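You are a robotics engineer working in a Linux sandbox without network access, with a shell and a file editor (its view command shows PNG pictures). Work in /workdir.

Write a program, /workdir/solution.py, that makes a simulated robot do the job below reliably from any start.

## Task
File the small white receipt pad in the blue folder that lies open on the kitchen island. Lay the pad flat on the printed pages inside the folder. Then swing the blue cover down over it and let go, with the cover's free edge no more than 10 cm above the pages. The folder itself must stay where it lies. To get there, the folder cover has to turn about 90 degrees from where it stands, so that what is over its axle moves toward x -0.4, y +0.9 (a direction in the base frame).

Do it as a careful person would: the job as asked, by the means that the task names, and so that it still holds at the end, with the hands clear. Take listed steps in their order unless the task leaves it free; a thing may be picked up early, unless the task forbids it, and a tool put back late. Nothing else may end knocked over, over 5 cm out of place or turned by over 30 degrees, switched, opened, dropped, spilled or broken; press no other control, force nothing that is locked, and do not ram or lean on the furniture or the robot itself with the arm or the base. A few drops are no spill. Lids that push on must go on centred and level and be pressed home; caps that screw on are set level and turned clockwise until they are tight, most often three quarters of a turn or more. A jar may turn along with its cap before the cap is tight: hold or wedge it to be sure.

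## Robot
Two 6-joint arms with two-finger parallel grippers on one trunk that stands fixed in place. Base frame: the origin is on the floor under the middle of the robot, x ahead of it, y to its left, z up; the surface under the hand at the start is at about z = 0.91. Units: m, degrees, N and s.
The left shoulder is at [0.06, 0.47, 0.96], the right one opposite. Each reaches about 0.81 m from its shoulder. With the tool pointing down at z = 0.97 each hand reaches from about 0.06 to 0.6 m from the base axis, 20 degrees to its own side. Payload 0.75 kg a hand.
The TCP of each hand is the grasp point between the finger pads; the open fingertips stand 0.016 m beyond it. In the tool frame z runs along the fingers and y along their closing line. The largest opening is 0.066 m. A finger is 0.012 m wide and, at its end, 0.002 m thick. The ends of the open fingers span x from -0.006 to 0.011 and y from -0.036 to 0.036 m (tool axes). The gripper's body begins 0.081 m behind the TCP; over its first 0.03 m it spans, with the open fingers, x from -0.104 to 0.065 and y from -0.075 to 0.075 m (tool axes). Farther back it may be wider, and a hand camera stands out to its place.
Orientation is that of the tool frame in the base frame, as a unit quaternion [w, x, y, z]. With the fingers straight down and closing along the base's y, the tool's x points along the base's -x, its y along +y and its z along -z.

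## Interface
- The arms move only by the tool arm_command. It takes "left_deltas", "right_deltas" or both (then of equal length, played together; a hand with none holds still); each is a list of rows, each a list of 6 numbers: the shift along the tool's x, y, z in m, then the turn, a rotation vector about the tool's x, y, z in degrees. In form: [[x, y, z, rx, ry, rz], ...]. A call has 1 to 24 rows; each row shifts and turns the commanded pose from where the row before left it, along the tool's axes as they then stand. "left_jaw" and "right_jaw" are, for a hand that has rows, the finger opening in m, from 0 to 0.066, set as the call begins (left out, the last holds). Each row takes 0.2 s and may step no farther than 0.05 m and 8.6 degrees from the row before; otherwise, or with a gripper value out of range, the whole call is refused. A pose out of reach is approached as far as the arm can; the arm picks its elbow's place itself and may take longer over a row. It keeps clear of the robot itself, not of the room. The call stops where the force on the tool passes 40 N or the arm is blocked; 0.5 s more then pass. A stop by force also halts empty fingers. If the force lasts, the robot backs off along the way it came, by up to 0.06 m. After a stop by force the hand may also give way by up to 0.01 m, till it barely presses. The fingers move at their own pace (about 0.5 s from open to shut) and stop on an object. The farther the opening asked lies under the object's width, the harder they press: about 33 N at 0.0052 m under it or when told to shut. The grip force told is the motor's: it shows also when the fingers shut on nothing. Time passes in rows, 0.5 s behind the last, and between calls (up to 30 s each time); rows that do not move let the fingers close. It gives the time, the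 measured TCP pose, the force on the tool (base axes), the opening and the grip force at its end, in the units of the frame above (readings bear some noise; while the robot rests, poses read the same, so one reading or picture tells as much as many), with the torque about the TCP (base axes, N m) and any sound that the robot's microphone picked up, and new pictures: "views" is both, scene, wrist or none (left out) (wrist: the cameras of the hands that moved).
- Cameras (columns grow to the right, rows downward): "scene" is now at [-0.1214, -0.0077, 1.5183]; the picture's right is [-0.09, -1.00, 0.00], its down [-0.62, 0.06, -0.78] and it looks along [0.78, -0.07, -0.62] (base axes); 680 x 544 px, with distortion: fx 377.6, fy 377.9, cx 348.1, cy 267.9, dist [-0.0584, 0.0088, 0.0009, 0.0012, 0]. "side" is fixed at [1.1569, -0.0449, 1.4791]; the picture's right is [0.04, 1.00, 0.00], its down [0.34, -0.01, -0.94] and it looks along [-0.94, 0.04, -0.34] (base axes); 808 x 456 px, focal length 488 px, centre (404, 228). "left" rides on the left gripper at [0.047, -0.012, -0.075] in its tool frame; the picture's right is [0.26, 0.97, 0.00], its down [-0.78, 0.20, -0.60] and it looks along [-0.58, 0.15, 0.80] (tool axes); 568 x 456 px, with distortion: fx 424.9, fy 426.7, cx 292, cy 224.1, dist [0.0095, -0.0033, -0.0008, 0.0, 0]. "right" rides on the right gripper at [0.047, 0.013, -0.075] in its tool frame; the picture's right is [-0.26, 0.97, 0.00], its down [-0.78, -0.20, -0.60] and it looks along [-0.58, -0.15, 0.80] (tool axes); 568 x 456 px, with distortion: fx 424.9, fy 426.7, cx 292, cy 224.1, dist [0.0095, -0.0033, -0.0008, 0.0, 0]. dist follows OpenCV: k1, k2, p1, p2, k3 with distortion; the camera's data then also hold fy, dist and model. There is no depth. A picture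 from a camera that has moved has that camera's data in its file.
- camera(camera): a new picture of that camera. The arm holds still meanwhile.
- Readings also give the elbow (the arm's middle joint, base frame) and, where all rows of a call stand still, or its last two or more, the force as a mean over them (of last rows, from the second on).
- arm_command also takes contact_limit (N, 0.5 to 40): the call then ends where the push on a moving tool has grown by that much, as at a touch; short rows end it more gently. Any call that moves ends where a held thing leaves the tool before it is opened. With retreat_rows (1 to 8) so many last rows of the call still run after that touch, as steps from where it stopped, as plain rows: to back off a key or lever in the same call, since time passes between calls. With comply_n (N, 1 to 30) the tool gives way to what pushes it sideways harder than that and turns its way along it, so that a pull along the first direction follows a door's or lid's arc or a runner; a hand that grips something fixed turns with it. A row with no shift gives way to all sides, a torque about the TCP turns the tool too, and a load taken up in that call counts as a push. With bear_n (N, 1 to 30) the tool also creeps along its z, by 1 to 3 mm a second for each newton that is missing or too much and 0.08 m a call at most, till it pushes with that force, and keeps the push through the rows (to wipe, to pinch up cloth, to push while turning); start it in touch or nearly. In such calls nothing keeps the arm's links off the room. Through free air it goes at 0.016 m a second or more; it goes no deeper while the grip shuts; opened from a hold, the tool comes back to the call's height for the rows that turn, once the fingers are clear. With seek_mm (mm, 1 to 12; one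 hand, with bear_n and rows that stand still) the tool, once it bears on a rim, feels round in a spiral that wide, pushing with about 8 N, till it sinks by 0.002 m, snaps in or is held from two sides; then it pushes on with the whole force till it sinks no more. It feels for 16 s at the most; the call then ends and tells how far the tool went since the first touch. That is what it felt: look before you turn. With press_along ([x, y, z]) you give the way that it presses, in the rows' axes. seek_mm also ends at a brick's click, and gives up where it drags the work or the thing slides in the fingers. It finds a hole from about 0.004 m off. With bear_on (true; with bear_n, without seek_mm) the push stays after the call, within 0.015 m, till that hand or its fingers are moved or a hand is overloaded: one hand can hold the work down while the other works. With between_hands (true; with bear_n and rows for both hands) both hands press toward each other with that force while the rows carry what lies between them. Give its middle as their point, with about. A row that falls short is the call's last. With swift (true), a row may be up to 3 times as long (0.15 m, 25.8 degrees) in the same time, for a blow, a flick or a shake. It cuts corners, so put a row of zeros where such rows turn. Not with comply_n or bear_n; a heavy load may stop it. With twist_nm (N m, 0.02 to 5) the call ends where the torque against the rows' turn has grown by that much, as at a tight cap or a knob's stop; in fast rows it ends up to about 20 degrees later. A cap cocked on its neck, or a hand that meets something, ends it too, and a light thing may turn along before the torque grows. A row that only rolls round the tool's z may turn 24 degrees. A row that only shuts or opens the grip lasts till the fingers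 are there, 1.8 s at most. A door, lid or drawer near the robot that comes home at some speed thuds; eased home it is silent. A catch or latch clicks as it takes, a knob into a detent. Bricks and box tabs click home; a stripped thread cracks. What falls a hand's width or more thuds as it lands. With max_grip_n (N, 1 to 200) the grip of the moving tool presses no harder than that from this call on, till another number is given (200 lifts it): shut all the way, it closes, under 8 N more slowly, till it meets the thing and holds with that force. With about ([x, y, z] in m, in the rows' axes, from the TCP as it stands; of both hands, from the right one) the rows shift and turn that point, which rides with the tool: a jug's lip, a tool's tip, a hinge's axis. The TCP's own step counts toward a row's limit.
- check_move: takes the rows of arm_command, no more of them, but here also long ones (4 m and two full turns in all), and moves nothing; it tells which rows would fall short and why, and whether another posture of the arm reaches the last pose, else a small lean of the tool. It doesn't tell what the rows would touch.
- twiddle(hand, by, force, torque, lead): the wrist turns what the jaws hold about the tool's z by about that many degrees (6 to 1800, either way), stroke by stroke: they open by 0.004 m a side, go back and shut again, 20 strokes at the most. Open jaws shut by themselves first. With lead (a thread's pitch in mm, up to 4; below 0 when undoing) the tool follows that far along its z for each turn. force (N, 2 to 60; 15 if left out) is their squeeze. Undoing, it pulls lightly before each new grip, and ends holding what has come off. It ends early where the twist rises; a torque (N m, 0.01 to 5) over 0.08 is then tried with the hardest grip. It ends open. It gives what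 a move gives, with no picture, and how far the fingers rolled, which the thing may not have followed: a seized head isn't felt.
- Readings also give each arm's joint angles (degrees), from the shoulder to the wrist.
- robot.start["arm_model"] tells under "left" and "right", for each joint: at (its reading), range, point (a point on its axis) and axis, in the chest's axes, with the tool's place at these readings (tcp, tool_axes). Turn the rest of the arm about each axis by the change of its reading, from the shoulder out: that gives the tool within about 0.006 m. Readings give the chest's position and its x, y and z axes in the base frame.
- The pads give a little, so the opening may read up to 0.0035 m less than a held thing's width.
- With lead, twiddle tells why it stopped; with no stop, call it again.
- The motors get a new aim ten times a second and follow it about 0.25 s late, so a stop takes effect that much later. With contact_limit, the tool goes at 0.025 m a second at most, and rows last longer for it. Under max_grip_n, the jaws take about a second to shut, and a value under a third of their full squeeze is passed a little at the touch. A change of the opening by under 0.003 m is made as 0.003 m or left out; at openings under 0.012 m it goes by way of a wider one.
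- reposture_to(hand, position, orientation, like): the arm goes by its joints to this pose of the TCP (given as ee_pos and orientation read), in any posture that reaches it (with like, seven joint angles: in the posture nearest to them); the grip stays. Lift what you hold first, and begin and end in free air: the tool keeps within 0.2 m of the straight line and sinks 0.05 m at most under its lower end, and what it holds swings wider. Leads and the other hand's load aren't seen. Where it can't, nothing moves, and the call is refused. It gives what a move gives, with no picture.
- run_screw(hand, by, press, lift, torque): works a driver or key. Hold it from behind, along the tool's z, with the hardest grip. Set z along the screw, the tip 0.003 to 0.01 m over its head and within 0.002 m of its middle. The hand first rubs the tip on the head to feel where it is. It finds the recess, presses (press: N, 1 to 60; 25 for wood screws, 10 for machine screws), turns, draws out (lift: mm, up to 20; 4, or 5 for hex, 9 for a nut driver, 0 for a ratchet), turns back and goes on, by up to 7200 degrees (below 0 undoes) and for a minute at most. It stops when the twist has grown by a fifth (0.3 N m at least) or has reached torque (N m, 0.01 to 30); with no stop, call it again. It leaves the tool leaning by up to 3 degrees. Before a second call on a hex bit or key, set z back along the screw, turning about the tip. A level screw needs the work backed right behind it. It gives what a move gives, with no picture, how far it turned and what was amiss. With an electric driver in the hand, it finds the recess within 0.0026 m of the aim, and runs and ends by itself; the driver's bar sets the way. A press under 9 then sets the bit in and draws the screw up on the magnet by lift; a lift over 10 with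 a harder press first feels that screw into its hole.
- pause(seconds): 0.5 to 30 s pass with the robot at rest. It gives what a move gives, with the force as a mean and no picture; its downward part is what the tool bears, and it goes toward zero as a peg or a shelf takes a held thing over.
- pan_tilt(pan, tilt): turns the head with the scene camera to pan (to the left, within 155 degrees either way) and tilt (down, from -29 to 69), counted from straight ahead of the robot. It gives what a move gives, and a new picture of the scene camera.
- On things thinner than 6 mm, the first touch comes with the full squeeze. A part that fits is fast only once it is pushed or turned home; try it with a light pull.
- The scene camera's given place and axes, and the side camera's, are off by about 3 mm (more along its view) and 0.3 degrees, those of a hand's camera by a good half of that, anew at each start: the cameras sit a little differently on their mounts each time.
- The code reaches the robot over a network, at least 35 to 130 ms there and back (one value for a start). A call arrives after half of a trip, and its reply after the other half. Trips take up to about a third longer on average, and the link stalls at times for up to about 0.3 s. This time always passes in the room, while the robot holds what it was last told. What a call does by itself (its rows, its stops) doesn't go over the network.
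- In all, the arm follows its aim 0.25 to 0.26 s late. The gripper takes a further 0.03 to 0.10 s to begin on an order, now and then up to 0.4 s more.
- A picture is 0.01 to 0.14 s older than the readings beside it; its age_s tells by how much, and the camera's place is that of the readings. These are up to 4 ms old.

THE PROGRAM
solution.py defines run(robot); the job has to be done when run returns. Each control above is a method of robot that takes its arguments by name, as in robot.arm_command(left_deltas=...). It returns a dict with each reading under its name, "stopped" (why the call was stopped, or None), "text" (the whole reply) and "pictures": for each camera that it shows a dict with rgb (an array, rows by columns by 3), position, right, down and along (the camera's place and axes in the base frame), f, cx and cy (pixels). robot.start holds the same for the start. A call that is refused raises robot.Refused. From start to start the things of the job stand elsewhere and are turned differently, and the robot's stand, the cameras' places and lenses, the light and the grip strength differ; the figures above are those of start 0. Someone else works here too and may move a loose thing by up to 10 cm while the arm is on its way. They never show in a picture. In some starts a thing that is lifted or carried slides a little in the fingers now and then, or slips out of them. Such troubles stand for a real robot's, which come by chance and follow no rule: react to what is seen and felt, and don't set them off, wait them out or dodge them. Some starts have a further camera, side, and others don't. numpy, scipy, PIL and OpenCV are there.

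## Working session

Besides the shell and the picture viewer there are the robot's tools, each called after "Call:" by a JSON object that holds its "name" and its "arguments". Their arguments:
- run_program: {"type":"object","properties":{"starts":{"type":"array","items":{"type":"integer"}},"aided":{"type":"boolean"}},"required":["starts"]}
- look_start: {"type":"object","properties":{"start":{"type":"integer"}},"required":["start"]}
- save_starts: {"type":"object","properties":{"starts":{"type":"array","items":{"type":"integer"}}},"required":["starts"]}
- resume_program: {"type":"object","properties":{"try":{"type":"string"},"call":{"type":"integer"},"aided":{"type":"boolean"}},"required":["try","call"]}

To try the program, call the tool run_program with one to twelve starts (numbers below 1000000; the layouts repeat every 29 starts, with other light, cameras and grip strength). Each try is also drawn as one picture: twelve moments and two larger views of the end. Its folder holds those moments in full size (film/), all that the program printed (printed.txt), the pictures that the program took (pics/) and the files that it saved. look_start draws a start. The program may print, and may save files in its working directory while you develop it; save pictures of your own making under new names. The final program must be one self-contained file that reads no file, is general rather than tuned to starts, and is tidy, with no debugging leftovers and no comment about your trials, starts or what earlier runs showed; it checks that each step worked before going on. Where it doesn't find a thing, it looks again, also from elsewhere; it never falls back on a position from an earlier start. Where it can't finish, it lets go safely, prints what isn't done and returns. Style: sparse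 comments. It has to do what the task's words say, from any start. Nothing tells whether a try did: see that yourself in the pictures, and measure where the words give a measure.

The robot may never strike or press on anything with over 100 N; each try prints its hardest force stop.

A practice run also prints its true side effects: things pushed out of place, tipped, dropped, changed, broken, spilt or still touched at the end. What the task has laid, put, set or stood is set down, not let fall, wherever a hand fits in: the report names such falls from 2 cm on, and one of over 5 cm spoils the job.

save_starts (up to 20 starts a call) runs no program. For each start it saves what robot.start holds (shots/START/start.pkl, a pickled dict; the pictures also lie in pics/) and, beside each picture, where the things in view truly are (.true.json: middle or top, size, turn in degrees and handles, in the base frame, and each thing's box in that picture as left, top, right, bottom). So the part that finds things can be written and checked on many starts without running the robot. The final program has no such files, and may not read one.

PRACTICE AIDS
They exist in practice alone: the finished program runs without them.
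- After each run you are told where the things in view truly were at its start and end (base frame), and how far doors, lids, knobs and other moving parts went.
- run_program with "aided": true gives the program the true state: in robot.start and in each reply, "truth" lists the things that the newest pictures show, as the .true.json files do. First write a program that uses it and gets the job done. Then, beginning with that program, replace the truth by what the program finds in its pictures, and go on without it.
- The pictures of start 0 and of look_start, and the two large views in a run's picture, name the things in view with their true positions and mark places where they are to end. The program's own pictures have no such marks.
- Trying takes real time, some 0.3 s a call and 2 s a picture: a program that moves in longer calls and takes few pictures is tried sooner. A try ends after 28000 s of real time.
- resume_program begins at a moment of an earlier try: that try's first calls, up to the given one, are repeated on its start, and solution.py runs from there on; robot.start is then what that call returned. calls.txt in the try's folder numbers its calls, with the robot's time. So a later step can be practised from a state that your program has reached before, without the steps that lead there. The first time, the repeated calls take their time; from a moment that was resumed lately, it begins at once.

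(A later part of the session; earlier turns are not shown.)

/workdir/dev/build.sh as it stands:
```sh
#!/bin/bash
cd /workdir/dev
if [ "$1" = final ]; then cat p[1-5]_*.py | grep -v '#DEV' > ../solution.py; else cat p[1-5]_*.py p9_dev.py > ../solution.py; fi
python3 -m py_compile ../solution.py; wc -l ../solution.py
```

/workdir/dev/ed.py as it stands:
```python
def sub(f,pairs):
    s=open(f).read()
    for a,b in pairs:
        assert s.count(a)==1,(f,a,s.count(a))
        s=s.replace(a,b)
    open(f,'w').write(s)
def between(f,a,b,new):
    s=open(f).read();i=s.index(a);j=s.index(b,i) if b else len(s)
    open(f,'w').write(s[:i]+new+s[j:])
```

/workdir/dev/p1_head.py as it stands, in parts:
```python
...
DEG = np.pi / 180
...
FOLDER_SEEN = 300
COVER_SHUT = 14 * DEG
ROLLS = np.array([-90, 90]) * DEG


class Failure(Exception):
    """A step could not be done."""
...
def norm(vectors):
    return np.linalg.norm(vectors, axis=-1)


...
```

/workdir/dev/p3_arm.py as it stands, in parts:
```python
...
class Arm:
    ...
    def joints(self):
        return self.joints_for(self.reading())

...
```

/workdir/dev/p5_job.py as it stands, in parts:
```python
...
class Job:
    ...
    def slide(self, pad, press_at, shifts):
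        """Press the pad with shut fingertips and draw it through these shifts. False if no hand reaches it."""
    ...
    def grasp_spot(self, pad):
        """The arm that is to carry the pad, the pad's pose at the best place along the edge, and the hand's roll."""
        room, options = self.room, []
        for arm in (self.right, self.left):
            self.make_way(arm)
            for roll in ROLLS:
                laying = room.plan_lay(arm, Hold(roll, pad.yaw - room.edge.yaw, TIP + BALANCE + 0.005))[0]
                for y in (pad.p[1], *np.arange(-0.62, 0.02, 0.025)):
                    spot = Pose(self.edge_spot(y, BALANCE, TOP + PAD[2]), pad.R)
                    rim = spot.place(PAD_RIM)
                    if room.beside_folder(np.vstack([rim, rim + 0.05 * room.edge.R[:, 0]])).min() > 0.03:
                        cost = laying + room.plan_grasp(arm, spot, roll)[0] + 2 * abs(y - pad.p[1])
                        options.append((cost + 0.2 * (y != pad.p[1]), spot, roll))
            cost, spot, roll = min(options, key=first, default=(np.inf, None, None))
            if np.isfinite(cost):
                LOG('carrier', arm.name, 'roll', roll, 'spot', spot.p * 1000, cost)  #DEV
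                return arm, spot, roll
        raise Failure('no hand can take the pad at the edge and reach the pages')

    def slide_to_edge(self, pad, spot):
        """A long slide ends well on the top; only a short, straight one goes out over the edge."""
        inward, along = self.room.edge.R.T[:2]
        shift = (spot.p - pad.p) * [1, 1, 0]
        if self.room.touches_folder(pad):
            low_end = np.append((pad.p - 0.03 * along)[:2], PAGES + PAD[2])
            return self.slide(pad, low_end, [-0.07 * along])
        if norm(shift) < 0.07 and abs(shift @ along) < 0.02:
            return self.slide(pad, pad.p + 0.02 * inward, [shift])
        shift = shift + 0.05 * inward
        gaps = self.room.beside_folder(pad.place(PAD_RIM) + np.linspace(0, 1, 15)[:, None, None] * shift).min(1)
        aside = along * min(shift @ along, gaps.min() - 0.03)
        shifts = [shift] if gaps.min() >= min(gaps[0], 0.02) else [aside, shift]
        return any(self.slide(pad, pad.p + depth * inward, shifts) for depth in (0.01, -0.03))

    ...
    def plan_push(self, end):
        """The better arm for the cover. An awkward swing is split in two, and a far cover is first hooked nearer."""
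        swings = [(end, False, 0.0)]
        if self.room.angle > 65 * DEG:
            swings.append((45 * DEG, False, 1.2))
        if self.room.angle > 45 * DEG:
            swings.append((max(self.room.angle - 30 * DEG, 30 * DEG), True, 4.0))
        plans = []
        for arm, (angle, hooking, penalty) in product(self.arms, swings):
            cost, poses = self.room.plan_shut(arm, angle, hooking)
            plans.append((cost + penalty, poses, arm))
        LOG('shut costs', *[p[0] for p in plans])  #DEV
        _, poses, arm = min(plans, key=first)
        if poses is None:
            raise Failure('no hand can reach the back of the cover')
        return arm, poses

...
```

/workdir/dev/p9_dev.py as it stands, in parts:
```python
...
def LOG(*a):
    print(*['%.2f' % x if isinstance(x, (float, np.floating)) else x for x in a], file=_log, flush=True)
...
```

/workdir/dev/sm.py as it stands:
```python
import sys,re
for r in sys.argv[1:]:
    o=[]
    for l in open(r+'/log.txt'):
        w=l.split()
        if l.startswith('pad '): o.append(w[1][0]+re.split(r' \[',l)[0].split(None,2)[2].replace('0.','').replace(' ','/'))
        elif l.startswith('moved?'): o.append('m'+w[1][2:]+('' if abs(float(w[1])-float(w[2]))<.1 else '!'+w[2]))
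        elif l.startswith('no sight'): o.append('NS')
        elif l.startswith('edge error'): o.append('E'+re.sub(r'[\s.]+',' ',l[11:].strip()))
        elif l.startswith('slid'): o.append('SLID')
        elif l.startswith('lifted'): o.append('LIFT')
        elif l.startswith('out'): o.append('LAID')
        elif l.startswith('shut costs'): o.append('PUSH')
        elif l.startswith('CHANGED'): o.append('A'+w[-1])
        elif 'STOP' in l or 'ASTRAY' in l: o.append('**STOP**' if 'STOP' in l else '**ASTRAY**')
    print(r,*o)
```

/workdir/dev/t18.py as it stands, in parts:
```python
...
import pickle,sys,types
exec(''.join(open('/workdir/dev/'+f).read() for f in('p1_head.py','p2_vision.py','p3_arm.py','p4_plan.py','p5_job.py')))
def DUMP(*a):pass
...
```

Call:
{"name": "run_program", "arguments": {"starts": [291,292,294,296,297,298,301,307,311,314,317,318]}}

```text
start 291: the program ran to its end; ended at 205 s after 110 calls; force stops 0; side effects: none; picture: runs/035_start291/film.png
truly, at the start (base frame, m): receipt pad middle [0.489, -0.279, 0.914], turned 16.0 degrees; blue folder middle [0.47, 0.034, 0.923], turned 84.0 degrees; folder cover middle [0.449, -0.149, 1.092], turned to 100.0 degrees (shut 0.0, open 170.0)
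truly, at the end (base frame, m): receipt pad middle [0.492, 0.017, 0.94], turned 8.0 degrees; blue folder middle [0.47, 0.034, 0.923], turned 84.0 degrees; folder cover middle [0.47, 0.031, 0.968], turned to 10.9 degrees (shut 0.0, open 170.0)
truly, parts that move: folder cover turns from 0 (shut) to 170 (open) degrees: 100 at the start, 10.9 to 100 on the way, 10.9 at the end; island tool top drawer slides from 0 (shut) to 368 (open) mm: 0 at the start, 0 to 0 on the way, 0 at the end; island pill drawer slides from 0 (shut) to 368 (open) mm: 0 at the start, 0 to 0 on the way, 0 at the end; island tool second drawer slides from 0 (shut) to 368 (open) mm: 0 at the start, 0 to 0 on the way, 0 at the end; Sunday lid turns from 0 (shut) to 125 (open) degrees: -0 at the start, -0 to -0 on the way, -0 at the end; Saturday lid turns from 0 (shut) to 125 (open) degrees: -0 at the start, -0 to -0 on the way, -0 at the end; Friday lid turns from 0 (shut) to 125 (open) degrees: -0 at the start, -0 to -0 on the way, -0 at the end; Thursday lid turns from 0 (shut) to 125 (open) degrees: -0 at the start, -0 to -0 on the way, -0 at the end
Done: the pad is filed, and the free edge of the cover is 5 cm above the pages.

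start 292: the program ran to its end; ended at 183 s after 104 calls; force stops 0; side effects: none; picture: runs/035_start292/film.png
truly, at the start (base frame, m): receipt pad middle [0.471, -0.215, 0.914], turned 69.0 degrees; blue folder middle [0.44, 0.082, 0.923], turned -78.0 degrees; folder cover middle [0.402, 0.262, 1.092], turned to 100.0 degrees (shut 0.0, open 170.0); chestnut middle [0.668, -0.423, 0.924], turned -90.0 degrees; blood orange half middle [0.67, 0.577, 0.939], turned -90.0 degrees; hickory nut middle [0.667, -0.378, 0.924], turned -90.0 degrees
truly, at the end (base frame, m): receipt pad middle [0.458, 0.085, 0.94], turned 101.0 degrees; blue folder middle [0.44, 0.082, 0.923], turned -78.0 degrees; folder cover middle [0.44, 0.083, 0.953], turned to 5.2 degrees (shut 0.0, open 170.0); chestnut middle [0.668, -0.423, 0.924], turned -90.0 degrees; blood orange half middle [0.67, 0.577, 0.939], turned -90.0 degrees; hickory nut middle [0.667, -0.378, 0.924], turned -90.0 degrees
truly, parts that move: folder cover turns from 0 (shut) to 170 (open) degrees: 100 at the start, 5.2 to 100 on the way, 5.2 at the end; island tool top drawer slides from 0 (shut) to 368 (open) mm: 0 at the start, 0 to 0 on the way, 0 at the end; island pill drawer slides from 0 (shut) to 368 (open) mm: 0 at the start, 0 to 0 on the way, 0 at the end; Sunday lid turns from 0 (shut) to 125 (open) degrees: -0 at the start, -0 to -0 on the way, -0 at the end; Saturday lid turns from 0 (shut) to 125 (open) degrees: -0 at the start, -0 to -0 on the way, -0 at the end; Friday lid turns from 0 (shut) to 125 (open) degrees: -0 at the start, -0 to -0 on the way, -0 at the end; Thursday lid turns from 0 (shut) to 125 (open) degrees: -0 at the start, -0 to -0 on the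 way, -0 at the end; Wednesday lid turns from 0 (shut) to 125 (open) degrees: -0 at the start, -0 to -0 on the way, -0 at the end
Done: the pad is filed, and the free edge of the cover is 2 cm above the pages.

start 294: the program ran to its end; ended at 180 s after 98 calls; force stops 0; side effects: none; picture: runs/035_start294/film.png
truly, at the start (base frame, m): receipt pad middle [0.47, -0.214, 0.914], turned -86.0 degrees; blue folder middle [0.484, 0.101, 0.923], turned -69.0 degrees; folder cover middle [0.418, 0.272, 1.092], turned to 100.0 degrees (shut 0.0, open 170.0)
truly, at the end (base frame, m): receipt pad middle [0.508, 0.117, 0.94], turned -58.0 degrees; blue folder middle [0.484, 0.101, 0.923], turned -69.0 degrees; folder cover middle [0.484, 0.102, 0.954], turned to 5.5 degrees (shut 0.0, open 170.0)
truly, parts that move: folder cover turns from 0 (shut) to 170 (open) degrees: 100 at the start, 5.5 to 100 on the way, 5.5 at the end; island tool top drawer slides from 0 (shut) to 368 (open) mm: 0 at the start, 0 to 0 on the way, 0 at the end; island pill drawer slides from 0 (shut) to 368 (open) mm: 0 at the start, 0 to 0 on the way, 0 at the end; Sunday lid turns from 0 (shut) to 125 (open) degrees: -0 at the start, -0 to -0 on the way, -0 at the end; Saturday lid turns from 0 (shut) to 125 (open) degrees: -0 at the start, -0 to -0 on the way, -0 at the end; Friday lid turns from 0 (shut) to 125 (open) degrees: -0 at the start, -0 to -0 on the way, -0 at the end; Thursday lid turns from 0 (shut) to 125 (open) degrees: -0 at the start, -0 to -0 on the way, -0 at the end; Wednesday lid turns from 0 (shut) to 125 (open) degrees: -0 at the start, -0 to -0 on the way, -0 at the end
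Done: the pad is filed, and the free edge of the cover is 3 cm above the pages.

start 296: the program ran to its end; ended at 195 s after 107 calls; force stops 0; side effects: none; picture: runs/035_start296/film.png
truly, at the start (base frame, m): receipt pad middle [0.515, -0.242, 0.914], turned -76.0 degrees; blue folder middle [0.49, 0.05, 0.923], turned -103.0 degrees; folder cover middle [0.532, 0.229, 1.092], turned to 100.0 degrees (shut 0.0, open 170.0)
truly, at the end (base frame, m): receipt pad middle [0.503, 0.052, 0.94], turned -60.0 degrees; blue folder middle [0.49, 0.05, 0.923], turned -103.0 degrees; folder cover middle [0.49, 0.051, 0.96], turned to 7.8 degrees (shut 0.0, open 170.0)
truly, parts that move: folder cover turns from 0 (shut) to 170 (open) degrees: 100 at the start, 7.8 to 100 on the way, 7.8 at the end; island tool top drawer slides from 0 (shut) to 368 (open) mm: 0 at the start, 0 to 0 on the way, 0 at the end; island pill drawer slides from 0 (shut) to 368 (open) mm: 0 at the start, 0 to 0 on the way, 0 at the end; Sunday lid turns from 0 (shut) to 125 (open) degrees: -0 at the start, -0 to -0 on the way, -0 at the end; Saturday lid turns from 0 (shut) to 125 (open) degrees: -0 at the start, -0 to -0 on the way, -0 at the end; Friday lid turns from 0 (shut) to 125 (open) degrees: -0 at the start, -0 to -0 on the way, -0 at the end; Thursday lid turns from 0 (shut) to 125 (open) degrees: -0 at the start, -0 to -0 on the way, -0 at the end; Wednesday lid turns from 0 (shut) to 125 (open) degrees: -0 at the start, -0 to -0 on the way, -0 at the end
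Done: the pad is filed, and the free edge of the cover is 5 cm above the pages.

start 297: the program ran to its end; ended at 215 s after 113 calls; force stops 0; side effects: none; picture: runs/035_start297/film.png
truly, at the start (base frame, m): receipt pad middle [0.549, -0.232, 0.914], turned -126.0 degrees; blue folder middle [0.589, 0.176, 0.923], turned 2.0 degrees; folder cover middle [0.405, 0.17, 1.092], turned to 100.0 degrees (shut 0.0, open 170.0)
truly, at the end (base frame, m): receipt pad middle [0.586, 0.153, 0.94], turned -68.0 degrees; blue folder middle [0.589, 0.176, 0.923], turned 2.0 degrees; folder cover middle [0.588, 0.176, 0.957], turned to 6.7 degrees (shut 0.0, open 170.0)
truly, parts that move: folder cover turns from 0 (shut) to 170 (open) degrees: 100 at the start, 6.7 to 100.1 on the way, 6.7 at the end; island tool top drawer slides from 0 (shut) to 368 (open) mm: 0 at the start, 0 to 0 on the way, 0 at the end; island pill drawer slides from 0 (shut) to 368 (open) mm: 0 at the start, 0 to 0 on the way, 0 at the end; Sunday lid turns from 0 (shut) to 125 (open) degrees: -0 at the start, -0 to -0 on the way, -0 at the end; Saturday lid turns from 0 (shut) to 125 (open) degrees: -0 at the start, -0 to -0 on the way, -0 at the end; Friday lid turns from 0 (shut) to 125 (open) degrees: -0 at the start, -0 to -0 on the way, -0 at the end; Thursday lid turns from 0 (shut) to 125 (open) degrees: -0 at the start, -0 to -0 on the way, -0 at the end; Wednesday lid turns from 0 (shut) to 125 (open) degrees: -0 at the start, -0 to -0 on the way, -0 at the end
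Done: the pad is filed, and the free edge of the cover is 4 cm above the pages.

start 298: the program ran to its end; ended at 186 s after 101 calls; force stops 0; side effects: none; picture: runs/035_start298/film.png
truly, at the start (base frame, m): receipt pad middle [0.51, -0.344, 0.914], turned 142.0 degrees; blue folder middle [0.468, 0.088, 0.923], turned -85.0 degrees; folder cover middle [0.453, 0.271, 1.092], turned to 100.0 degrees (shut 0.0, open 170.0)
truly, at the end (base frame, m): receipt pad middle [0.485, 0.096, 0.94], turned -174.0 degrees; blue folder middle [0.468, 0.088, 0.923], turned -85.0 degrees; folder cover middle [0.468, 0.089, 0.956], turned to 6.3 degrees (shut 0.0, open 170.0)
truly, parts that move: folder cover turns from 0 (shut) to 170 (open) degrees: 100 at the start, 6.3 to 100 on the way, 6.3 at the end; island tool top drawer slides from 0 (shut) to 368 (open) mm: 0 at the start, 0 to 0 on the way, 0 at the end; island pill drawer slides from 0 (shut) to 368 (open) mm: 0 at the start, 0 to 0 on the way, 0 at the end; Sunday lid turns from 0 (shut) to 125 (open) degrees: -0 at the start, -0 to -0 on the way, -0 at the end; island tool second drawer slides from 0 (shut) to 368 (open) mm: 0 at the start, 0 to 0 on the way, 0 at the end; Saturday lid turns from 0 (shut) to 125 (open) degrees: -0 at the start, -0 to -0 on the way, -0 at the end; Friday lid turns from 0 (shut) to 125 (open) degrees: -0 at the start, -0 to -0 on the way, -0 at the end; Thursday lid turns from 0 (shut) to 125 (open) degrees: -0 at the start, -0 to -0 on the way, -0 at the end
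Done: the pad is filed, and the free edge of the cover is 3 cm above the pages.

start 301: the program ran to its end; ended at 257 s after 155 calls; force stops 0; side effects: none; picture: runs/035_start301/film.png
truly, at the start (base frame, m): receipt pad middle [0.586, -0.263, 0.914], turned -98.0 degrees; blue folder middle [0.521, 0.005, 0.923], turned -92.0 degrees; folder cover middle [0.526, 0.189, 1.092], turned to 100.0 degrees (shut 0.0, open 170.0)
truly, at the end (base frame, m): receipt pad middle [0.536, -0.002, 0.94], turned -87.0 degrees; blue folder middle [0.521, 0.005, 0.923], turned -91.0 degrees; folder cover middle [0.521, 0.006, 0.958], turned to 7.2 degrees (shut 0.0, open 170.0)
truly, parts that move: folder cover turns from 0 (shut) to 170 (open) degrees: 100 at the start, 7.2 to 100 on the way, 7.2 at the end; island pill drawer slides from 0 (shut) to 368 (open) mm: 0 at the start, 0 to 0 on the way, 0 at the end; Sunday lid turns from 0 (shut) to 125 (open) degrees: -0 at the start, -0 to -0 on the way, -0 at the end; Saturday lid turns from 0 (shut) to 125 (open) degrees: -0 at the start, -0 to -0 on the way, -0 at the end; Friday lid turns from 0 (shut) to 125 (open) degrees: -0 at the start, -0 to -0 on the way, -0 at the end; Thursday lid turns from 0 (shut) to 125 (open) degrees: -0 at the start, -0 to -0 on the way, -0 at the end; Wednesday lid turns from 0 (shut) to 125 (open) degrees: -0 at the start, -0 to -0 on the way, -0 at the end; Tuesday lid turns from 0 (shut) to 125 (open) degrees: -0 at the start, -0 to -0 on the way, -0 at the end
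Done: the pad is filed, and the free edge of the cover is 4 cm above the pages.

start 307: the program ran to its end; ended at 198 s after 108 calls; force stops 0; side effects: none; picture: runs/035_start307/film.png
truly, at the start (base frame, m): receipt pad middle [0.465, -0.363, 0.914], turned 91.0 degrees; blue folder middle [0.42, 0.036, 0.923], turned -91.0 degrees; folder cover middle [0.424, 0.22, 1.092], turned to 100.0 degrees (shut 0.0, open 170.0); blood orange half middle [0.67, 0.527, 0.939], turned -90.0 degrees; chestnut middle [0.668, -0.473, 0.924], turned -90.0 degrees; hickory nut middle [0.667, -0.428, 0.924], turned -90.0 degrees
truly, at the end (base frame, m): receipt pad middle [0.432, 0.049, 0.94], turned 128.0 degrees; blue folder middle [0.42, 0.036, 0.923], turned -91.0 degrees; folder cover middle [0.42, 0.038, 0.963], turned to 9.0 degrees (shut 0.0, open 170.0); blood orange half middle [0.67, 0.527, 0.939], turned -90.0 degrees; chestnut middle [0.668, -0.473, 0.924], turned -90.0 degrees; hickory nut middle [0.667, -0.428, 0.924], turned -90.0 degrees
truly, parts that move: folder cover turns from 0 (shut) to 170 (open) degrees: 100 at the start, 9 to 100 on the way, 9 at the end; island tool top drawer slides from 0 (shut) to 368 (open) mm: 0 at the start, 0 to 0 on the way, 0 at the end; island pill drawer slides from 0 (shut) to 368 (open) mm: 0 at the start, 0 to 0 on the way, 0 at the end; Sunday lid turns from 0 (shut) to 125 (open) degrees: -0 at the start, -0 to -0 on the way, -0 at the end; Saturday lid turns from 0 (shut) to 125 (open) degrees: -0 at the start, -0 to -0 on the way, -0 at the end; Friday lid turns from 0 (shut) to 125 (open) degrees: -0 at the start, -0 to -0 on the way, -0 at the end; Thursday lid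 turns from 0 (shut) to 125 (open) degrees: -0 at the start, -0 to -0 on the way, -0 at the end; Wednesday lid turns from 0 (shut) to 125 (open) degrees: -0 at the start, -0 to -0 on the way, -0 at the end
Done: the pad is filed, and the free edge of the cover is 5 cm above the pages.

start 311: the program ran to its end; ended at 196 s after 111 calls; force stops 0; side effects: none; picture: runs/035_start311/film.png
truly, at the start (base frame, m): receipt pad middle [0.555, -0.375, 0.914], turned 86.0 degrees; blue folder middle [0.504, -0.128, 0.923], turned -74.0 degrees; folder cover middle [0.453, 0.048, 1.092], turned to 100.0 degrees (shut 0.0, open 170.0)
truly, at the end (base frame, m): receipt pad middle [0.531, -0.124, 0.94], turned 94.0 degrees; blue folder middle [0.504, -0.128, 0.923], turned -74.0 degrees; folder cover middle [0.504, -0.127, 0.959], turned to 7.6 degrees (shut 0.0, open 170.0)
truly, parts that move: folder cover turns from 0 (shut) to 170 (open) degrees: 100 at the start, 7.6 to 100 on the way, 7.6 at the end; island tool top drawer slides from 0 (shut) to 368 (open) mm: 0 at the start, 0 to 0 on the way, 0 at the end; island pill drawer slides from 0 (shut) to 368 (open) mm: 0 at the start, 0 to 0 on the way, 0 at the end; Sunday lid turns from 0 (shut) to 125 (open) degrees: -0 at the start, -0 to -0 on the way, -0 at the end; Saturday lid turns from 0 (shut) to 125 (open) degrees: -0 at the start, -0 to -0 on the way, -0 at the end; Friday lid turns from 0 (shut) to 125 (open) degrees: -0 at the start, -0 to -0 on the way, -0 at the end; Thursday lid turns from 0 (shut) to 125 (open) degrees: -0 at the start, -0 to -0 on the way, -0 at the end; Wednesday lid turns from 0 (shut) to 125 (open) degrees: -0 at the start, -0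 to -0 on the way, -0 at the end
Done: the pad is filed, and the free edge of the cover is 4 cm above the pages.

start 314: the program ran to its end; ended at 229 s after 117 calls; force stops 0; side effects: none; picture: runs/035_start314/film.png
truly, at the start (base frame, m): receipt pad middle [0.525, -0.236, 0.914], turned -25.0 degrees; blue folder middle [0.515, 0.071, 0.923], turned 1.0 degrees; folder cover middle [0.331, 0.068, 1.092], turned to 100.0 degrees (shut 0.0, open 170.0)
truly, at the end (base frame, m): receipt pad middle [0.521, 0.09, 0.94], turned 65.0 degrees; blue folder middle [0.515, 0.071, 0.923], turned 1.0 degrees; folder cover middle [0.515, 0.071, 0.95], turned to 4.0 degrees (shut 0.0, open 170.0)
truly, parts that move: folder cover turns from 0 (shut) to 170 (open) degrees: 100 at the start, 4 to 100 on the way, 4 at the end; island tool top drawer slides from 0 (shut) to 368 (open) mm: 0 at the start, 0 to 0 on the way, 0 at the end; island pill drawer slides from 0 (shut) to 368 (open) mm: 0 at the start, 0 to 0 on the way, 0 at the end; island preserves drawer slides from 0 (shut) to 368 (open) mm: 0 at the start, 0 to 0 on the way, 0 at the end; Tuesday lid turns from 0 (shut) to 125 (open) degrees: -0 at the start, -0 to -0 on the way, -0 at the end; Monday lid turns from 0 (shut) to 125 (open) degrees: -0 at the start, -0 to -0 on the way, -0 at the end; pill crusher lever turns from 0 (shut) to 75 (open) degrees: -0 at the start, -0 to -0 on the way, -0 at the end; Wednesday lid turns from 0 (shut) to 125 (open) degrees: -0 at the start, -0 to -0 on the way, -0 at the end
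Done: the pad is filed, and the free edge of the cover is 3 cm above the pages.

start 317: the program ran to its end; ended at 196 s after 110 calls; force stops 0; side effects: none; picture: runs/035_start317/film.png
truly, at the start (base frame, m): receipt pad middle [0.472, -0.313, 0.914], turned 96.0 degrees; blue folder middle [0.429, 0.027, 0.923], turned 74.0 degrees; folder cover middle [0.379, -0.15, 1.092], turned to 100.0 degrees (shut 0.0, open 170.0); chestnut middle [0.668, -0.423, 0.924], turned -90.0 degrees; hickory nut middle [0.667, -0.378, 0.924], turned -90.0 degrees; blood orange half middle [0.67, 0.577, 0.939], turned -90.0 degrees
truly, at the end (base frame, m): receipt pad middle [0.446, 0.021, 0.94], turned 81.0 degrees; blue folder middle [0.429, 0.027, 0.923], turned 74.0 degrees; folder cover middle [0.429, 0.026, 0.951], turned to 4.7 degrees (shut 0.0, open 170.0); chestnut middle [0.668, -0.423, 0.924], turned -90.0 degrees; blood orange half middle [0.67, 0.577, 0.939], turned -90.0 degrees; hickory nut middle [0.667, -0.378, 0.924], turned -90.0 degrees
truly, parts that move: folder cover turns from 0 (shut) to 170 (open) degrees: 100 at the start, 4.7 to 100 on the way, 4.7 at the end; island tool top drawer slides from 0 (shut) to 368 (open) mm: 0 at the start, 0 to 0 on the way, 0 at the end; island pill drawer slides from 0 (shut) to 368 (open) mm: 0 at the start, 0 to 0 on the way, 0 at the end; Sunday lid turns from 0 (shut) to 125 (open) degrees: -0 at the start, -0 to -0 on the way, -0 at the end; Saturday lid turns from 0 (shut) to 125 (open) degrees: -0 at the start, -0 to -0 on the way, -0 at the end; Friday lid turns from 0 (shut) to 125 (open) degrees: -0 at the start, -0 to -0 on the way, -0 at the end; Thursday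 lid turns from 0 (shut) to 125 (open) degrees: -0 at the start, -0 to -0 on the way, -0 at the end; Wednesday lid turns from 0 (shut) to 125 (open) degrees: -0 at the start, -0 to -0 on the way, -0 at the end
Done: the pad is filed, and the free edge of the cover is 3 cm above the pages.

start 318: the program ran to its end; ended at 210 s after 107 calls; force stops 0; side effects: none; picture: runs/035_start318/film.png
truly, at the start (base frame, m): receipt pad middle [0.406, -0.289, 0.914], turned -97.0 degrees; blue folder middle [0.422, -0.013, 0.923], turned 91.0 degrees; folder cover middle [0.425, -0.197, 1.092], turned to 100.0 degrees (shut 0.0, open 170.0); chestnut middle [0.668, -0.473, 0.924], turned -90.0 degrees; blood orange half middle [0.67, 0.527, 0.939], turned -90.0 degrees; hickory nut middle [0.667, -0.428, 0.924], turned -90.0 degrees
truly, at the end (base frame, m): receipt pad middle [0.442, -0.026, 0.94], turned -98.0 degrees; blue folder middle [0.422, -0.013, 0.923], turned 91.0 degrees; folder cover middle [0.422, -0.014, 0.957], turned to 6.7 degrees (shut 0.0, open 170.0); blood orange half middle [0.67, 0.527, 0.939], turned -90.0 degrees; hickory nut middle [0.667, -0.428, 0.924], turned -90.0 degrees; chestnut middle [0.668, -0.473, 0.924], turned -90.0 degrees
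truly, parts that move: folder cover turns from 0 (shut) to 170 (open) degrees: 100 at the start, 6.7 to 100 on the way, 6.7 at the end; island tool top drawer slides from 0 (shut) to 368 (open) mm: 0 at the start, 0 to 0 on the way, 0 at the end; island pill drawer slides from 0 (shut) to 368 (open) mm: 0 at the start, 0 to 0 on the way, 0 at the end; Sunday lid turns from 0 (shut) to 125 (open) degrees: -0 at the start, -0 to -0 on the way, -0 at the end; Saturday lid turns from 0 (shut) to 125 (open) degrees: -0 at the start, -0 to -0 on the way, -0 at the end; Friday lid turns from 0 (shut) to 125 (open) degrees: -0 at the start, -0 to -0 on the way, -0 at the end; Thursday lid turns from 0 (shut) to 125 (open) degrees: -0 at the start, -0 to -0 on the way, -0 at the end; Wednesday lid turns from 0 (shut) to 125 (open) degrees: -0 at the start, -0 to -0 on the way, -0 at the end
Done: the pad is filed, and the free edge of the cover is 3 cm above the pages.
```

```bash
cd /workdir/runs; python3 ../dev/sm.py 035_*
```

```text
035_start291 E[-5 ] E[-6 ] s71 h69 m61 SLID s66 h71 m63 SLID s67 h64 NS m70 LIFT LAID s30/73 NS h22/82 NS h17/82 PUSH A8.37
035_start292 E[4 ] E[4 ] s79 h68 m45 SLID s69 h69 m42 SLID s68 h58 m69 LIFT LAID s17/73 h15/76 PUSH A4.00
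035_start294 E[4 ] E[-1 4 33 ] s77 h73 m54 SLID s71 h65 m59 SLID s65 NS h56 NS m67 LIFT LAID s20/74 h21/79 PUSH A5.62
035_start296 E[2 ] E[-3 4 ] s72 h70 m58 SLID s65 h63 m57 SLID s62 h57 NS m66 LIFT LAID s23/64 h14/79 PUSH A8.53
035_start297 E[3 ] E[3 ] s72 h72 m47 SLID s63 NS h61 m66 LIFT LAID s28/17 NS h16/69 s28/17 h18/79 NS h18/73 SLID s29/12 NS h14/78 s28/12 h16/79 PUSH A7.23
035_start298 E[2 ] E[-2 4 ] s75 h72 m58 SLID s77 h68 m56 SLID s73 NS h68 m68 LIFT LAID s27/79 h14/84 PUSH A5.43
035_start301 E[3 ] E[-4 3 ] s68 h69 m51 SLID s61 h70 m59 SLID s56 NS h62 m50 SLID s57 NS h62 m52 SLID s58 h59 NS m61 LIFT LAID s27/68 h16/72 PUSH PUSH A7.05
035_start307 E[2 ] E[-4 2 ] s55 h74 m48 SLID s63 h69 m51 SLID s61 h60 m51 LIFT LAID s29/55 NS h13/73 NS h17/75 PUSH PUSH A8.95
035_start311 E[3 ] E[-1 4 ] s53 h74 m54 SLID s68 NS h75 m56 SLID s67 NS h64 NS m69 LIFT LAID s31/71 NS h21/78 PUSH PUSH A41.43 PUSH A7.70
035_start314 E[5 ] E[-2 5 ] s70 h68 m45 SLID s68 h70 m42 SLID s64 h66 m60 LIFT LAID s29/15 NS h20/77 s29/15 NS h16/80 PUSH PUSH A17.35 PUSH A5.49
035_start317 E[2 ] E[-3 1 ] s77 h74 m73!-0.00 s75 h76 m48 SLID s67 h67 m50 SLID s64 h63 NS m69 LIFT LAID s27/80 NS h19/76 PUSH A4.81
035_start318 E[-4 ] E[-4 ] s63 h76 m49 SLID s62 h75 h78 m57 SLID s56 h62 NS m61 LIFT LAID s25/68 NS h18/76 PUSH A5.33
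```

```bash
cd /workdir/runs; grep -v "^    \.\|view \|^sight\|no sight" 035_start301/log.txt | cut -c1-120 | sed -n '4,32p'; echo; grep -v "^    \.\|view \|^sight\|no sight" 035_start297/log.txt | cut -c1-120 | sed -n '8,30p'; grep -A12 "^lifted" 035_start297/log.txt | cut -c1-100
```

```text
pad scene 0.68 [ 577.7 -254.9  918. ] 172.19

pad hand 0.69 [ 578.4 -256.1  918. ] 172.59
carrier right roll -1.57 spot [ 429.7 -256.1  918. ] 2.04
moved? 0.51 0.50 [-1.8  1.3  0. ]
slid [ 2.1 -2.   4.6]
pad scene 0.61 [ 489.1 -256.   918. ] -7.94

pad hand 0.70 [ 489.8 -257.5  918. ] 173.52
carrier right roll -1.57 spot [ 429.7 -257.5  918. ] 2.05
moved? 0.59 0.56 [-0.2  1.5  0. ]
slid [ 1.6 -2.5  2.3]
pad scene 0.56 [ 434.9 -257.3  918. ] -7.78

pad hand 0.62 [ 436.7 -257.9  918. ] 172.53
carrier right roll -1.57 spot [ 429.7 -257.9  918. ] 2.06
moved? 0.50 0.49 [-3.4  1.1  0. ]
slid [ 2.3 -1.   2.5]
pad scene 0.57 [ 434.9 -257.3  918. ] 172.00

pad hand 0.62 [ 436.4 -259.8  918. ] -6.84
carrier right roll -1.57 spot [ 429.7 -259.8  918. ] 2.07
moved? 0.52 0.51 [-3.2  2.7  0. ]
slid [ 1.7 -1.3  2.3]
pad scene 0.58 [ 428.6 -258.9  918. ] 172.00

pad hand 0.59 [ 431.4 -258.2  918. ] -8.23
carrier right roll -1.57 spot [ 429.7 -258.2  918. ] 2.05
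moved? 0.61 0.60 [-0.2 -1.   0. ]

moved? 0.47 0.45 [-5.5 -0.5  0. ]
slid [ 1.1 -2.4  2.7]
pad scene 0.63 [ 491.  -236.5  918. ] 144.90

pad hand 0.61 [ 495.6 -235.7  918. ] 144.72
carrier right roll 1.57 spot [ 496.3 -235.7  918. ] 5.64
moved? 0.66 0.64 [-4.2 -1.4  0. ]
shut 
lifted [ 480.4 -236.1  982.2] 
carried [ 551.8   92.2 1028.2] 
rest [ 562.3  102.2 1008.1] 
open 
low 
out 
pad scene 0.28 0.17 [ 860.2 -535.3  918. ] 122.55

pad hand 0.16 0.69 [589.5 123.9 944. ] 22.55
pad scene 0.28 0.17 [ 852.5 -531.7  918. ] 133.33
pad hand 0.18 0.79 [597.8 136.2 944. ] 20.91
pad hand 0.18 0.73 [599.6 134.5 944. ] 20.73
slid [-0.5 -2.5  4.6]
pad scene 0.29 0.12 [ 860.3 -535.2  918. ] 122.74

lifted [ 480.4 -236.1  982.2] 
    . 88.60 r [ 564 -123 1024] err [   9 -217  -20] lag 6 F 18 gap 6.90  
    . 94.00 r [ 551   92 1028] err [-1  1 -8] lag 4 F 5 gap 6.90  
carried [ 551.8   92.2 1028.2] 
    . 95.80 r [ 556   97 1020] err [-1  1 -6] lag 10 F 34 gap 6.90  
    . 97.20 r [ 561   99 1011] err [-1  0 -6] lag 9 F 33 gap 6.90  
    . 98.50 r [ 562  102 1008] err [-1  0 -4] lag 8 F 31 gap 6.90  
rest [ 562.3  102.2 1008.1] 
    . 99.90 r [ 562  102 1007] err [ 0  0 -4] lag 8 F 34 gap 20.10  
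    . 101.30 r [ 562  102 1007] err [ 0  0 -4] lag 8 F 17 gap 35.00  
    . 102.70 r [ 562  102 1007] err [ 0  0 -4] lag 8 F 19 gap 50.20  
    . 104.00 r [ 562  102 1007] err [ 0  0 -4] lag 8 F 18 gap 66.00  
open 
```

```bash
cd /workdir/runs; for d in 028_* 031_* 035_*; do s=${d##*start}; echo "$((s%29)):$(grep -h "^carrier\|^roll" $d/log.txt | tail -1 | awk '{print $NF}')"; done | sort -n | tr '\n' ' '; echo; for d in 028_* 031_* 034_* 035_*; do s=${d##*start}; echo "$((s%29)):$(grep -h "^    \." $d/log.txt | sed 's/.* F \([0-9]*\) .*/\1/' | sort -n | tail -1)"; done | sort -n | tr '\n' ' '; echo; grep -l STOP 0[23]*/log.txt; grep -h "^    \." 034_start7/log.txt | sed 's/.* F \([0-9]*\) .*/\1/' | sort -n | tail -3
```

```text
0:2.12 1:2.32 1:2.33 2:2.17 2:2.19 3:2.28 4:2.37 5:2.25 6:2.20 6:2.28 7:5.50 7:5.64 8:2.44 8:2.45 10:2.45 11:2.05 13:2.21 15:2.06 17:2.51 17:2.51 19:2.79 21:2.47 21:2.48 24:2.65 25:2.16 27:2.38 27:2.75 28:2.17 28:2.21 
0:21 1:28 1:33 2:23 2:24 3:26 4:27 4:34 5:26 6:27 6:35 7:28 7:35 7:36 8:25 8:26 10:33 11:27 13:25 15:30 17:27 17:27 19:26 19:34 21:28 21:30 24:34 24:34 25:30 27:31 27:31 28:23 28:25 
029_start6/log.txt
25
27
28
```

```bash
cd /workdir/dev; python3 - <<'E'
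from ed import *
sub('p5_job.py',[("""options.append((cost + 0.2 * (y != pad.p[1]), spot, roll))
            cost, spot, roll = min(options, key=first, default=(np.inf, None, None))
            if np.isfinite(cost):
                LOG('carrier', arm.name, 'roll', roll, 'spot', spot.p * 1000, cost)  #DEV
                return arm, spot, roll
        raise Failure('no hand can take the pad at the edge and reach the pages')
""","""options.append((cost + 0.2 * (y != pad.p[1]), (arm, spot, roll)))
            cost, choice = min(options, key=first, default=(np.inf, None))
            if cost < AWKWARD:
                break
        if np.isinf(cost):
            raise Failure('no hand can take the pad at the edge and reach the pages')
        LOG('carrier', choice[0].name, 'roll', choice[2], 'spot', choice[1].p * 1000, cost)  #DEV
        return choice
"""),("30 * DEG), True, 4.0))","30 * DEG), True, AWKWARD))")])
sub('p1_head.py',[("COVER_SHUT = 14 * DEG\n","COVER_SHUT = 14 * DEG\nAWKWARD = 4.5\n")])
E
./build.sh; python3 -c "print([7+29*k for k in range(11,17)])"
```

```text
1267 ../solution.py
[326, 355, 384, 413, 442, 471]
```

Call:
{"name": "run_program", "arguments": {"starts": [326,355,384,413,442,471]}}

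```text
start 326: the program ran to its end; ended at 248 s after 117 calls; force stops 0; side effects: none; picture: runs/036_start326/film.png
truly, at the start (base frame, m): receipt pad middle [0.549, -0.232, 0.914], turned -126.0 degrees; blue folder middle [0.589, 0.176, 0.923], turned 2.0 degrees; folder cover middle [0.405, 0.17, 1.092], turned to 100.0 degrees (shut 0.0, open 170.0)
truly, at the end (base frame, m): receipt pad middle [0.59, 0.162, 0.94], turned 162.0 degrees; blue folder middle [0.589, 0.176, 0.923], turned 2.0 degrees; folder cover middle [0.588, 0.176, 0.958], turned to 7.0 degrees (shut 0.0, open 170.0)
truly, parts that move: folder cover turns from 0 (shut) to 170 (open) degrees: 100 at the start, 7 to 100 on the way, 7 at the end; island tool top drawer slides from 0 (shut) to 368 (open) mm: 0 at the start, 0 to 0 on the way, 0 at the end; island pill drawer slides from 0 (shut) to 368 (open) mm: 0 at the start, 0 to 0 on the way, 0 at the end; Monday lid turns from 0 (shut) to 125 (open) degrees: -0 at the start, -0 to -0 on the way, -0 at the end; Tuesday lid turns from 0 (shut) to 125 (open) degrees: -0 at the start, -0 to -0 on the way, -0 at the end; Wednesday lid turns from 0 (shut) to 125 (open) degrees: -0 at the start, -0 to -0 on the way, -0 at the end; Thursday lid turns from 0 (shut) to 125 (open) degrees: -0 at the start, -0 to -0 on the way, -0 at the end; island preserves drawer slides from 0 (shut) to 368 (open) mm: 0 at the start, 0 to 0 on the way, 0 at the end
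Done: the pad is filed, and the free edge of the cover is 3 cm above the pages.

start 355: the program ran to its end; ended at 283 s after 131 calls; force stops 0; side effects: none; picture: runs/036_start355/film.png
truly, at the start (base frame, m): receipt pad middle [0.549, -0.232, 0.914], turned -126.0 degrees; blue folder middle [0.589, 0.176, 0.923], turned 2.0 degrees; folder cover middle [0.405, 0.17, 1.092], turned to 100.0 degrees (shut 0.0, open 170.0)
truly, at the end (base frame, m): receipt pad middle [0.585, 0.16, 0.94], turned 159.0 degrees; blue folder middle [0.589, 0.176, 0.923], turned 2.0 degrees; folder cover middle [0.588, 0.176, 0.959], turned to 7.6 degrees (shut 0.0, open 170.0)
truly, parts that move: folder cover turns from 0 (shut) to 170 (open) degrees: 100 at the start, 7.6 to 100 on the way, 7.6 at the end; island tool top drawer slides from 0 (shut) to 368 (open) mm: 0 at the start, 0 to 0 on the way, 0 at the end; island pill drawer slides from 0 (shut) to 368 (open) mm: 0 at the start, 0 to 0 on the way, 0 at the end; Monday lid turns from 0 (shut) to 125 (open) degrees: -0 at the start, -0 to -0 on the way, -0 at the end; Tuesday lid turns from 0 (shut) to 125 (open) degrees: -0 at the start, -0 to -0 on the way, -0 at the end; Wednesday lid turns from 0 (shut) to 125 (open) degrees: -0 at the start, -0 to -0 on the way, -0 at the end; Thursday lid turns from 0 (shut) to 125 (open) degrees: -0 at the start, -0 to -0 on the way, -0 at the end; island preserves drawer slides from 0 (shut) to 368 (open) mm: 0 at the start, 0 to 0 on the way, 0 at the end
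Done: the pad is filed, and the free edge of the cover is 5 cm above the pages.

start 384: the program ran to its end; ended at 412 s after 202 calls; force stops 0; side effects: none; picture: runs/036_start384/film.png
truly, at the start (base frame, m): receipt pad middle [0.549, -0.232, 0.914], turned -126.0 degrees; blue folder middle [0.589, 0.176, 0.923], turned 2.0 degrees; folder cover middle [0.405, 0.17, 1.092], turned to 100.0 degrees (shut 0.0, open 170.0)
truly, at the end (base frame, m): receipt pad middle [0.587, 0.16, 0.94], turned 160.0 degrees; blue folder middle [0.589, 0.176, 0.923], turned 2.0 degrees; folder cover middle [0.588, 0.176, 0.956], turned to 6.6 degrees (shut 0.0, open 170.0)
truly, parts that move: folder cover turns from 0 (shut) to 170 (open) degrees: 100 at the start, 6.6 to 100 on the way, 6.6 at the end; island tool top drawer slides from 0 (shut) to 368 (open) mm: 0 at the start, 0 to 0 on the way, 0 at the end; island pill drawer slides from 0 (shut) to 368 (open) mm: 0 at the start, 0 to 0 on the way, 0 at the end; Monday lid turns from 0 (shut) to 125 (open) degrees: -0 at the start, -0 to -0 on the way, -0 at the end; Tuesday lid turns from 0 (shut) to 125 (open) degrees: -0 at the start, -0 to -0 on the way, -0 at the end; Wednesday lid turns from 0 (shut) to 125 (open) degrees: -0 at the start, -0 to -0 on the way, -0 at the end; Thursday lid turns from 0 (shut) to 125 (open) degrees: -0 at the start, -0 to -0 on the way, -0 at the end; island preserves drawer slides from 0 (shut) to 368 (open) mm: 0 at the start, 0 to 0 on the way, 0 at the end
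Done: the pad is filed, and the free edge of the cover is 3 cm above the pages.

start 413: the program ran to its end; ended at 250 s after 118 calls; force stops 0; side effects: none; picture: runs/036_start413/film.png
truly, at the start (base frame, m): receipt pad middle [0.549, -0.232, 0.914], turned -126.0 degrees; blue folder middle [0.589, 0.176, 0.923], turned 2.0 degrees; folder cover middle [0.405, 0.17, 1.092], turned to 100.0 degrees (shut 0.0, open 170.0)
truly, at the end (base frame, m): receipt pad middle [0.591, 0.165, 0.94], turned 162.0 degrees; blue folder middle [0.589, 0.176, 0.923], turned 2.0 degrees; folder cover middle [0.588, 0.176, 0.957], turned to 6.9 degrees (shut 0.0, open 170.0)
truly, parts that move: folder cover turns from 0 (shut) to 170 (open) degrees: 100 at the start, 6.9 to 100 on the way, 6.9 at the end; island tool top drawer slides from 0 (shut) to 368 (open) mm: 0 at the start, 0 to 0 on the way, 0 at the end; island pill drawer slides from 0 (shut) to 368 (open) mm: 0 at the start, 0 to 0 on the way, 0 at the end; Monday lid turns from 0 (shut) to 125 (open) degrees: -0 at the start, -0 to -0 on the way, -0 at the end; Tuesday lid turns from 0 (shut) to 125 (open) degrees: -0 at the start, -0 to -0 on the way, -0 at the end; Wednesday lid turns from 0 (shut) to 125 (open) degrees: -0 at the start, -0 to -0 on the way, -0 at the end; Thursday lid turns from 0 (shut) to 125 (open) degrees: -0 at the start, -0 to -0 on the way, -0 at the end; island preserves drawer slides from 0 (shut) to 368 (open) mm: 0 at the start, 0 to 0 on the way, 0 at the end
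Done: the pad is filed, and the free edge of the cover is 3 cm above the pages.

start 442: the program ran to its end; ended at 248 s after 121 calls; force stops 0; side effects: none; picture: runs/036_start442/film.png
truly, at the start (base frame, m): receipt pad middle [0.549, -0.232, 0.914], turned -126.0 degrees; blue folder middle [0.589, 0.176, 0.923], turned 2.0 degrees; folder cover middle [0.405, 0.17, 1.092], turned to 100.0 degrees (shut 0.0, open 170.0)
truly, at the end (base frame, m): receipt pad middle [0.588, 0.162, 0.94], turned 160.0 degrees; blue folder middle [0.589, 0.176, 0.923], turned 2.0 degrees; folder cover middle [0.588, 0.176, 0.956], turned to 6.4 degrees (shut 0.0, open 170.0)
truly, parts that move: folder cover turns from 0 (shut) to 170 (open) degrees: 100 at the start, 6.4 to 100 on the way, 6.4 at the end; island tool top drawer slides from 0 (shut) to 368 (open) mm: 0 at the start, 0 to 0 on the way, 0 at the end; island pill drawer slides from 0 (shut) to 368 (open) mm: 0 at the start, 0 to 0 on the way, 0 at the end; Monday lid turns from 0 (shut) to 125 (open) degrees: -0 at the start, -0 to -0 on the way, -0 at the end; Tuesday lid turns from 0 (shut) to 125 (open) degrees: -0 at the start, -0 to -0 on the way, -0 at the end; Wednesday lid turns from 0 (shut) to 125 (open) degrees: -0 at the start, -0 to -0 on the way, -0 at the end; Thursday lid turns from 0 (shut) to 125 (open) degrees: -0 at the start, -0 to -0 on the way, -0 at the end; island preserves drawer slides from 0 (shut) to 368 (open) mm: 0 at the start, 0 to 0 on the way, 0 at the end
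Done: the pad is filed, and the free edge of the cover is 3 cm above the pages.

start 471: the program ran to its end; ended at 253 s after 117 calls; force stops 0; side effects: none; picture: runs/036_start471/film.png
truly, at the start (base frame, m): receipt pad middle [0.549, -0.232, 0.914], turned -126.0 degrees; blue folder middle [0.589, 0.176, 0.923], turned 2.0 degrees; folder cover middle [0.405, 0.17, 1.092], turned to 100.0 degrees (shut 0.0, open 170.0)
truly, at the end (base frame, m): receipt pad middle [0.597, 0.166, 0.94], turned 168.0 degrees; blue folder middle [0.589, 0.176, 0.923], turned 2.0 degrees; folder cover middle [0.588, 0.176, 0.955], turned to 5.9 degrees (shut 0.0, open 170.0)
truly, parts that move: folder cover turns from 0 (shut) to 170 (open) degrees: 100 at the start, 5.9 to 100 on the way, 5.9 at the end; island tool top drawer slides from 0 (shut) to 368 (open) mm: 0 at the start, 0 to 0 on the way, 0 at the end; island pill drawer slides from 0 (shut) to 368 (open) mm: 0 at the start, 0 to 0 on the way, 0 at the end; Monday lid turns from 0 (shut) to 125 (open) degrees: -0 at the start, -0 to -0 on the way, -0 at the end; Tuesday lid turns from 0 (shut) to 125 (open) degrees: -0 at the start, -0 to -0 on the way, -0 at the end; Wednesday lid turns from 0 (shut) to 125 (open) degrees: -0 at the start, -0 to -0 on the way, -0 at the end; Thursday lid turns from 0 (shut) to 125 (open) degrees: -0 at the start, -0 to -0 on the way, -0 at the end; island preserves drawer slides from 0 (shut) to 368 (open) mm: 0 at the start, 0 to 0 on the way, 0 at the end
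Done: the pad is filed, and the free edge of the cover is 5 cm above the pages.
```

```bash
cd /workdir/runs; python3 ../dev/sm.py 036_*; for d in 036_*; do grep -h "^carrier" $d/log.txt | awk '{printf "%s %s %s | ", $2,$4,$NF}'; echo; done
```

```text
036_start326 E[5 ] E[5 ] s74 h69 m53 SLID s68 h75 m53 SLID s63 h55 m70 LIFT LAID s32/16 NS h14/74 s31/16 h12/74 PUSH A6.43
036_start355 E[5 ] E[5 ] s71 h71 m51 SLID s64 h72 m41 SLID s48 h73 m43 SLID s64 h59 m66 LIFT LAID s22/11 NS h14/73 s23/11 h13/74 PUSH A9.59
036_start384 E[2 ] E[3 ] s69 h72 m50 SLID s62 h66 m44 SLID s47 h71 s54 m49 SLID s59 h58 m52 SLID s62 h59 m52 SLID s61 h59 m47 SLID s60 h59 m67 LIFT LAID s15/11 NS h11/74 s15/11 h16/74 PUSH A6.35
036_start413 E[-4 ] E[-4 ] s78 h75 m62 SLID s73 h77 m51 SLID s51 h67 m64 LIFT LAID s24/15 NS h15/73 s26/15 h13/73 PUSH A5.98
036_start442 E[-5 ] E[-3 ] s70 h76 m55 SLID s65 h74 m48 SLID s42 h68 s42 h69 m60 LIFT LAID s19/14 NS h16/74 s18/14 h14/75 PUSH A6.14
036_start471 E[4 ] E[4 ] s74 h71 m54 SLID s67 h72 m47 SLID s58 h64 m69 LIFT LAID s26/15 NS h13/74 s26/15 h13/75 PUSH A10.15
left -1.57 2.64 | left -1.57 2.19 | left -1.57 2.18 | 
left -1.57 2.67 | left -1.57 2.14 | left -1.57 2.19 | left -1.57 2.21 | 
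left -1.57 2.66 | left -1.57 2.10 | left -1.57 2.15 | left -1.57 2.17 | left -1.57 2.17 | left -1.57 2.18 | left -1.57 2.17 | 
left -1.57 2.67 | left -1.57 2.12 | left -1.57 2.12 | 
left -1.57 2.70 | left -1.57 2.16 | left -1.57 2.22 | 
left -1.57 2.71 | left -1.57 2.14 | left -1.57 2.19 | 
```

```bash
cd /workdir/runs; grep "^pad hand\|^carrier\|^slid" 036_start384/log.txt | cut -c1-80 | head -21; python3 - <<'E'
import glob,re,numpy as np
num=lambda s:[float(v) for v in re.search(r'\[(.*?)\]',s).group(1).split()]
o=[]
for f in sorted(glob.glob('028_*/log.txt')+glob.glob('03[1456]_*/log.txt')):
    pad=spot=prev=None;slid=False
    for l in open(f):
        if l.startswith('pad hand'):pad=num(l)
        elif l.startswith('slid'):slid=True
        elif l.startswith('lifted'):break
        elif l.startswith(('carrier','roll')):
            if slid and prev and np.hypot(prev[0]-spot[0],prev[1]-spot[1])<70 and abs(prev[1]-spot[1])<20:o.append((round(prev[0]-spot[0]),round(pad[0]-spot[0],1)))
            spot=num(l);prev=pad;slid=False
print(sorted(o))
E
```

```text
pad hand 0.72 [ 546.6 -231.4  918. ] 144.09
carrier left roll -1.57 spot [481.9 -45.  918. ] 2.66
slid [ 3.6 -3.2  7.9]
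pad hand 0.66 [534.8 -52.  918. ] 143.93
carrier left roll -1.57 spot [481.9 -52.  918. ] 2.10
slid [ 4.2 -3.7  6.1]
pad hand 0.71 [491.7 -55.8 918. ] 143.98
carrier left roll -1.57 spot [481.9 -55.8 918. ] 2.15
slid [ 1.6 -2.   1.5]
pad hand 0.58 [488.1 -57.8 918. ] 143.49
carrier left roll -1.57 spot [481.9 -57.8 918. ] 2.17
slid [ 4.4 -2.7 -1.5]
pad hand 0.59 [488.1 -57.9 918. ] 143.60
carrier left roll -1.57 spot [481.9 -57.9 918. ] 2.17
slid [ 2.3 -1.7 -1.2]
pad hand 0.59 [489.  -58.1 918. ] 143.74
carrier left roll -1.57 spot [481.9 -58.1 918. ] 2.18
slid [ 1.3 -1.5 -2.2]
pad hand 0.59 [487.6 -57.6 918. ] 143.90
carrier left roll -1.57 spot [481.9 -57.6 918. ] 2.17
pad hand 0.11 0.74 [586.7 163.7 944. ] 69.98
[(6, 6.2), (6, 7.1), (7, 1.7), (7, 5.7), (7, 6.7), (9, 5.6), (10, 6.2), (48, -1.0), (48, 1.5), (48, 4.1), (49, -0.9), (49, -0.1), (49, 0.4), (49, 2.2), (50, -3.7), (50, -3.1), (50, -1.5), (50, -1.2), (50, -0.7), (50, -0.2), (50, -0.2), (50, -0.1), (50, -0.1), (50, 0.2), (50, 1.4), (50, 1.9), (50, 3.0), (51, -2.8), (51, -2.0), (51, -0.2), (51, 0.6), (51, 8.9), (52, -2.9), (52, -1.4), (52, -1.4), (52, 1.5), (52, 2.5), (53, 0.6), (53, 9.8), (54, 0.1), (59, 1.9), (60, 7.0), (64, 3.3), (66, 1.9), (67, -0.7), (67, 0.0)]
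```

```bash
cd /workdir/dev; python3 - <<'E'
from ed import *
sub('p5_job.py',[("""            return self.slide(pad, pad.p + 0.02 * inward, [shift])
""","""            # Part of a very short stroke is lost in the give of the joints.
            gain = np.interp(norm(shift), [0.006, 0.014], [1.8, 1.0])
            return self.slide(pad, pad.p + 0.02 * inward, [gain * shift])
""")])
E
./build.sh; python3 -c "print([580+k for k in (0,3,10,12,15,19,22,23,25,26)])"
```

```text
1269 ../solution.py
[580, 583, 590, 592, 595, 599, 602, 603, 605, 606]
```

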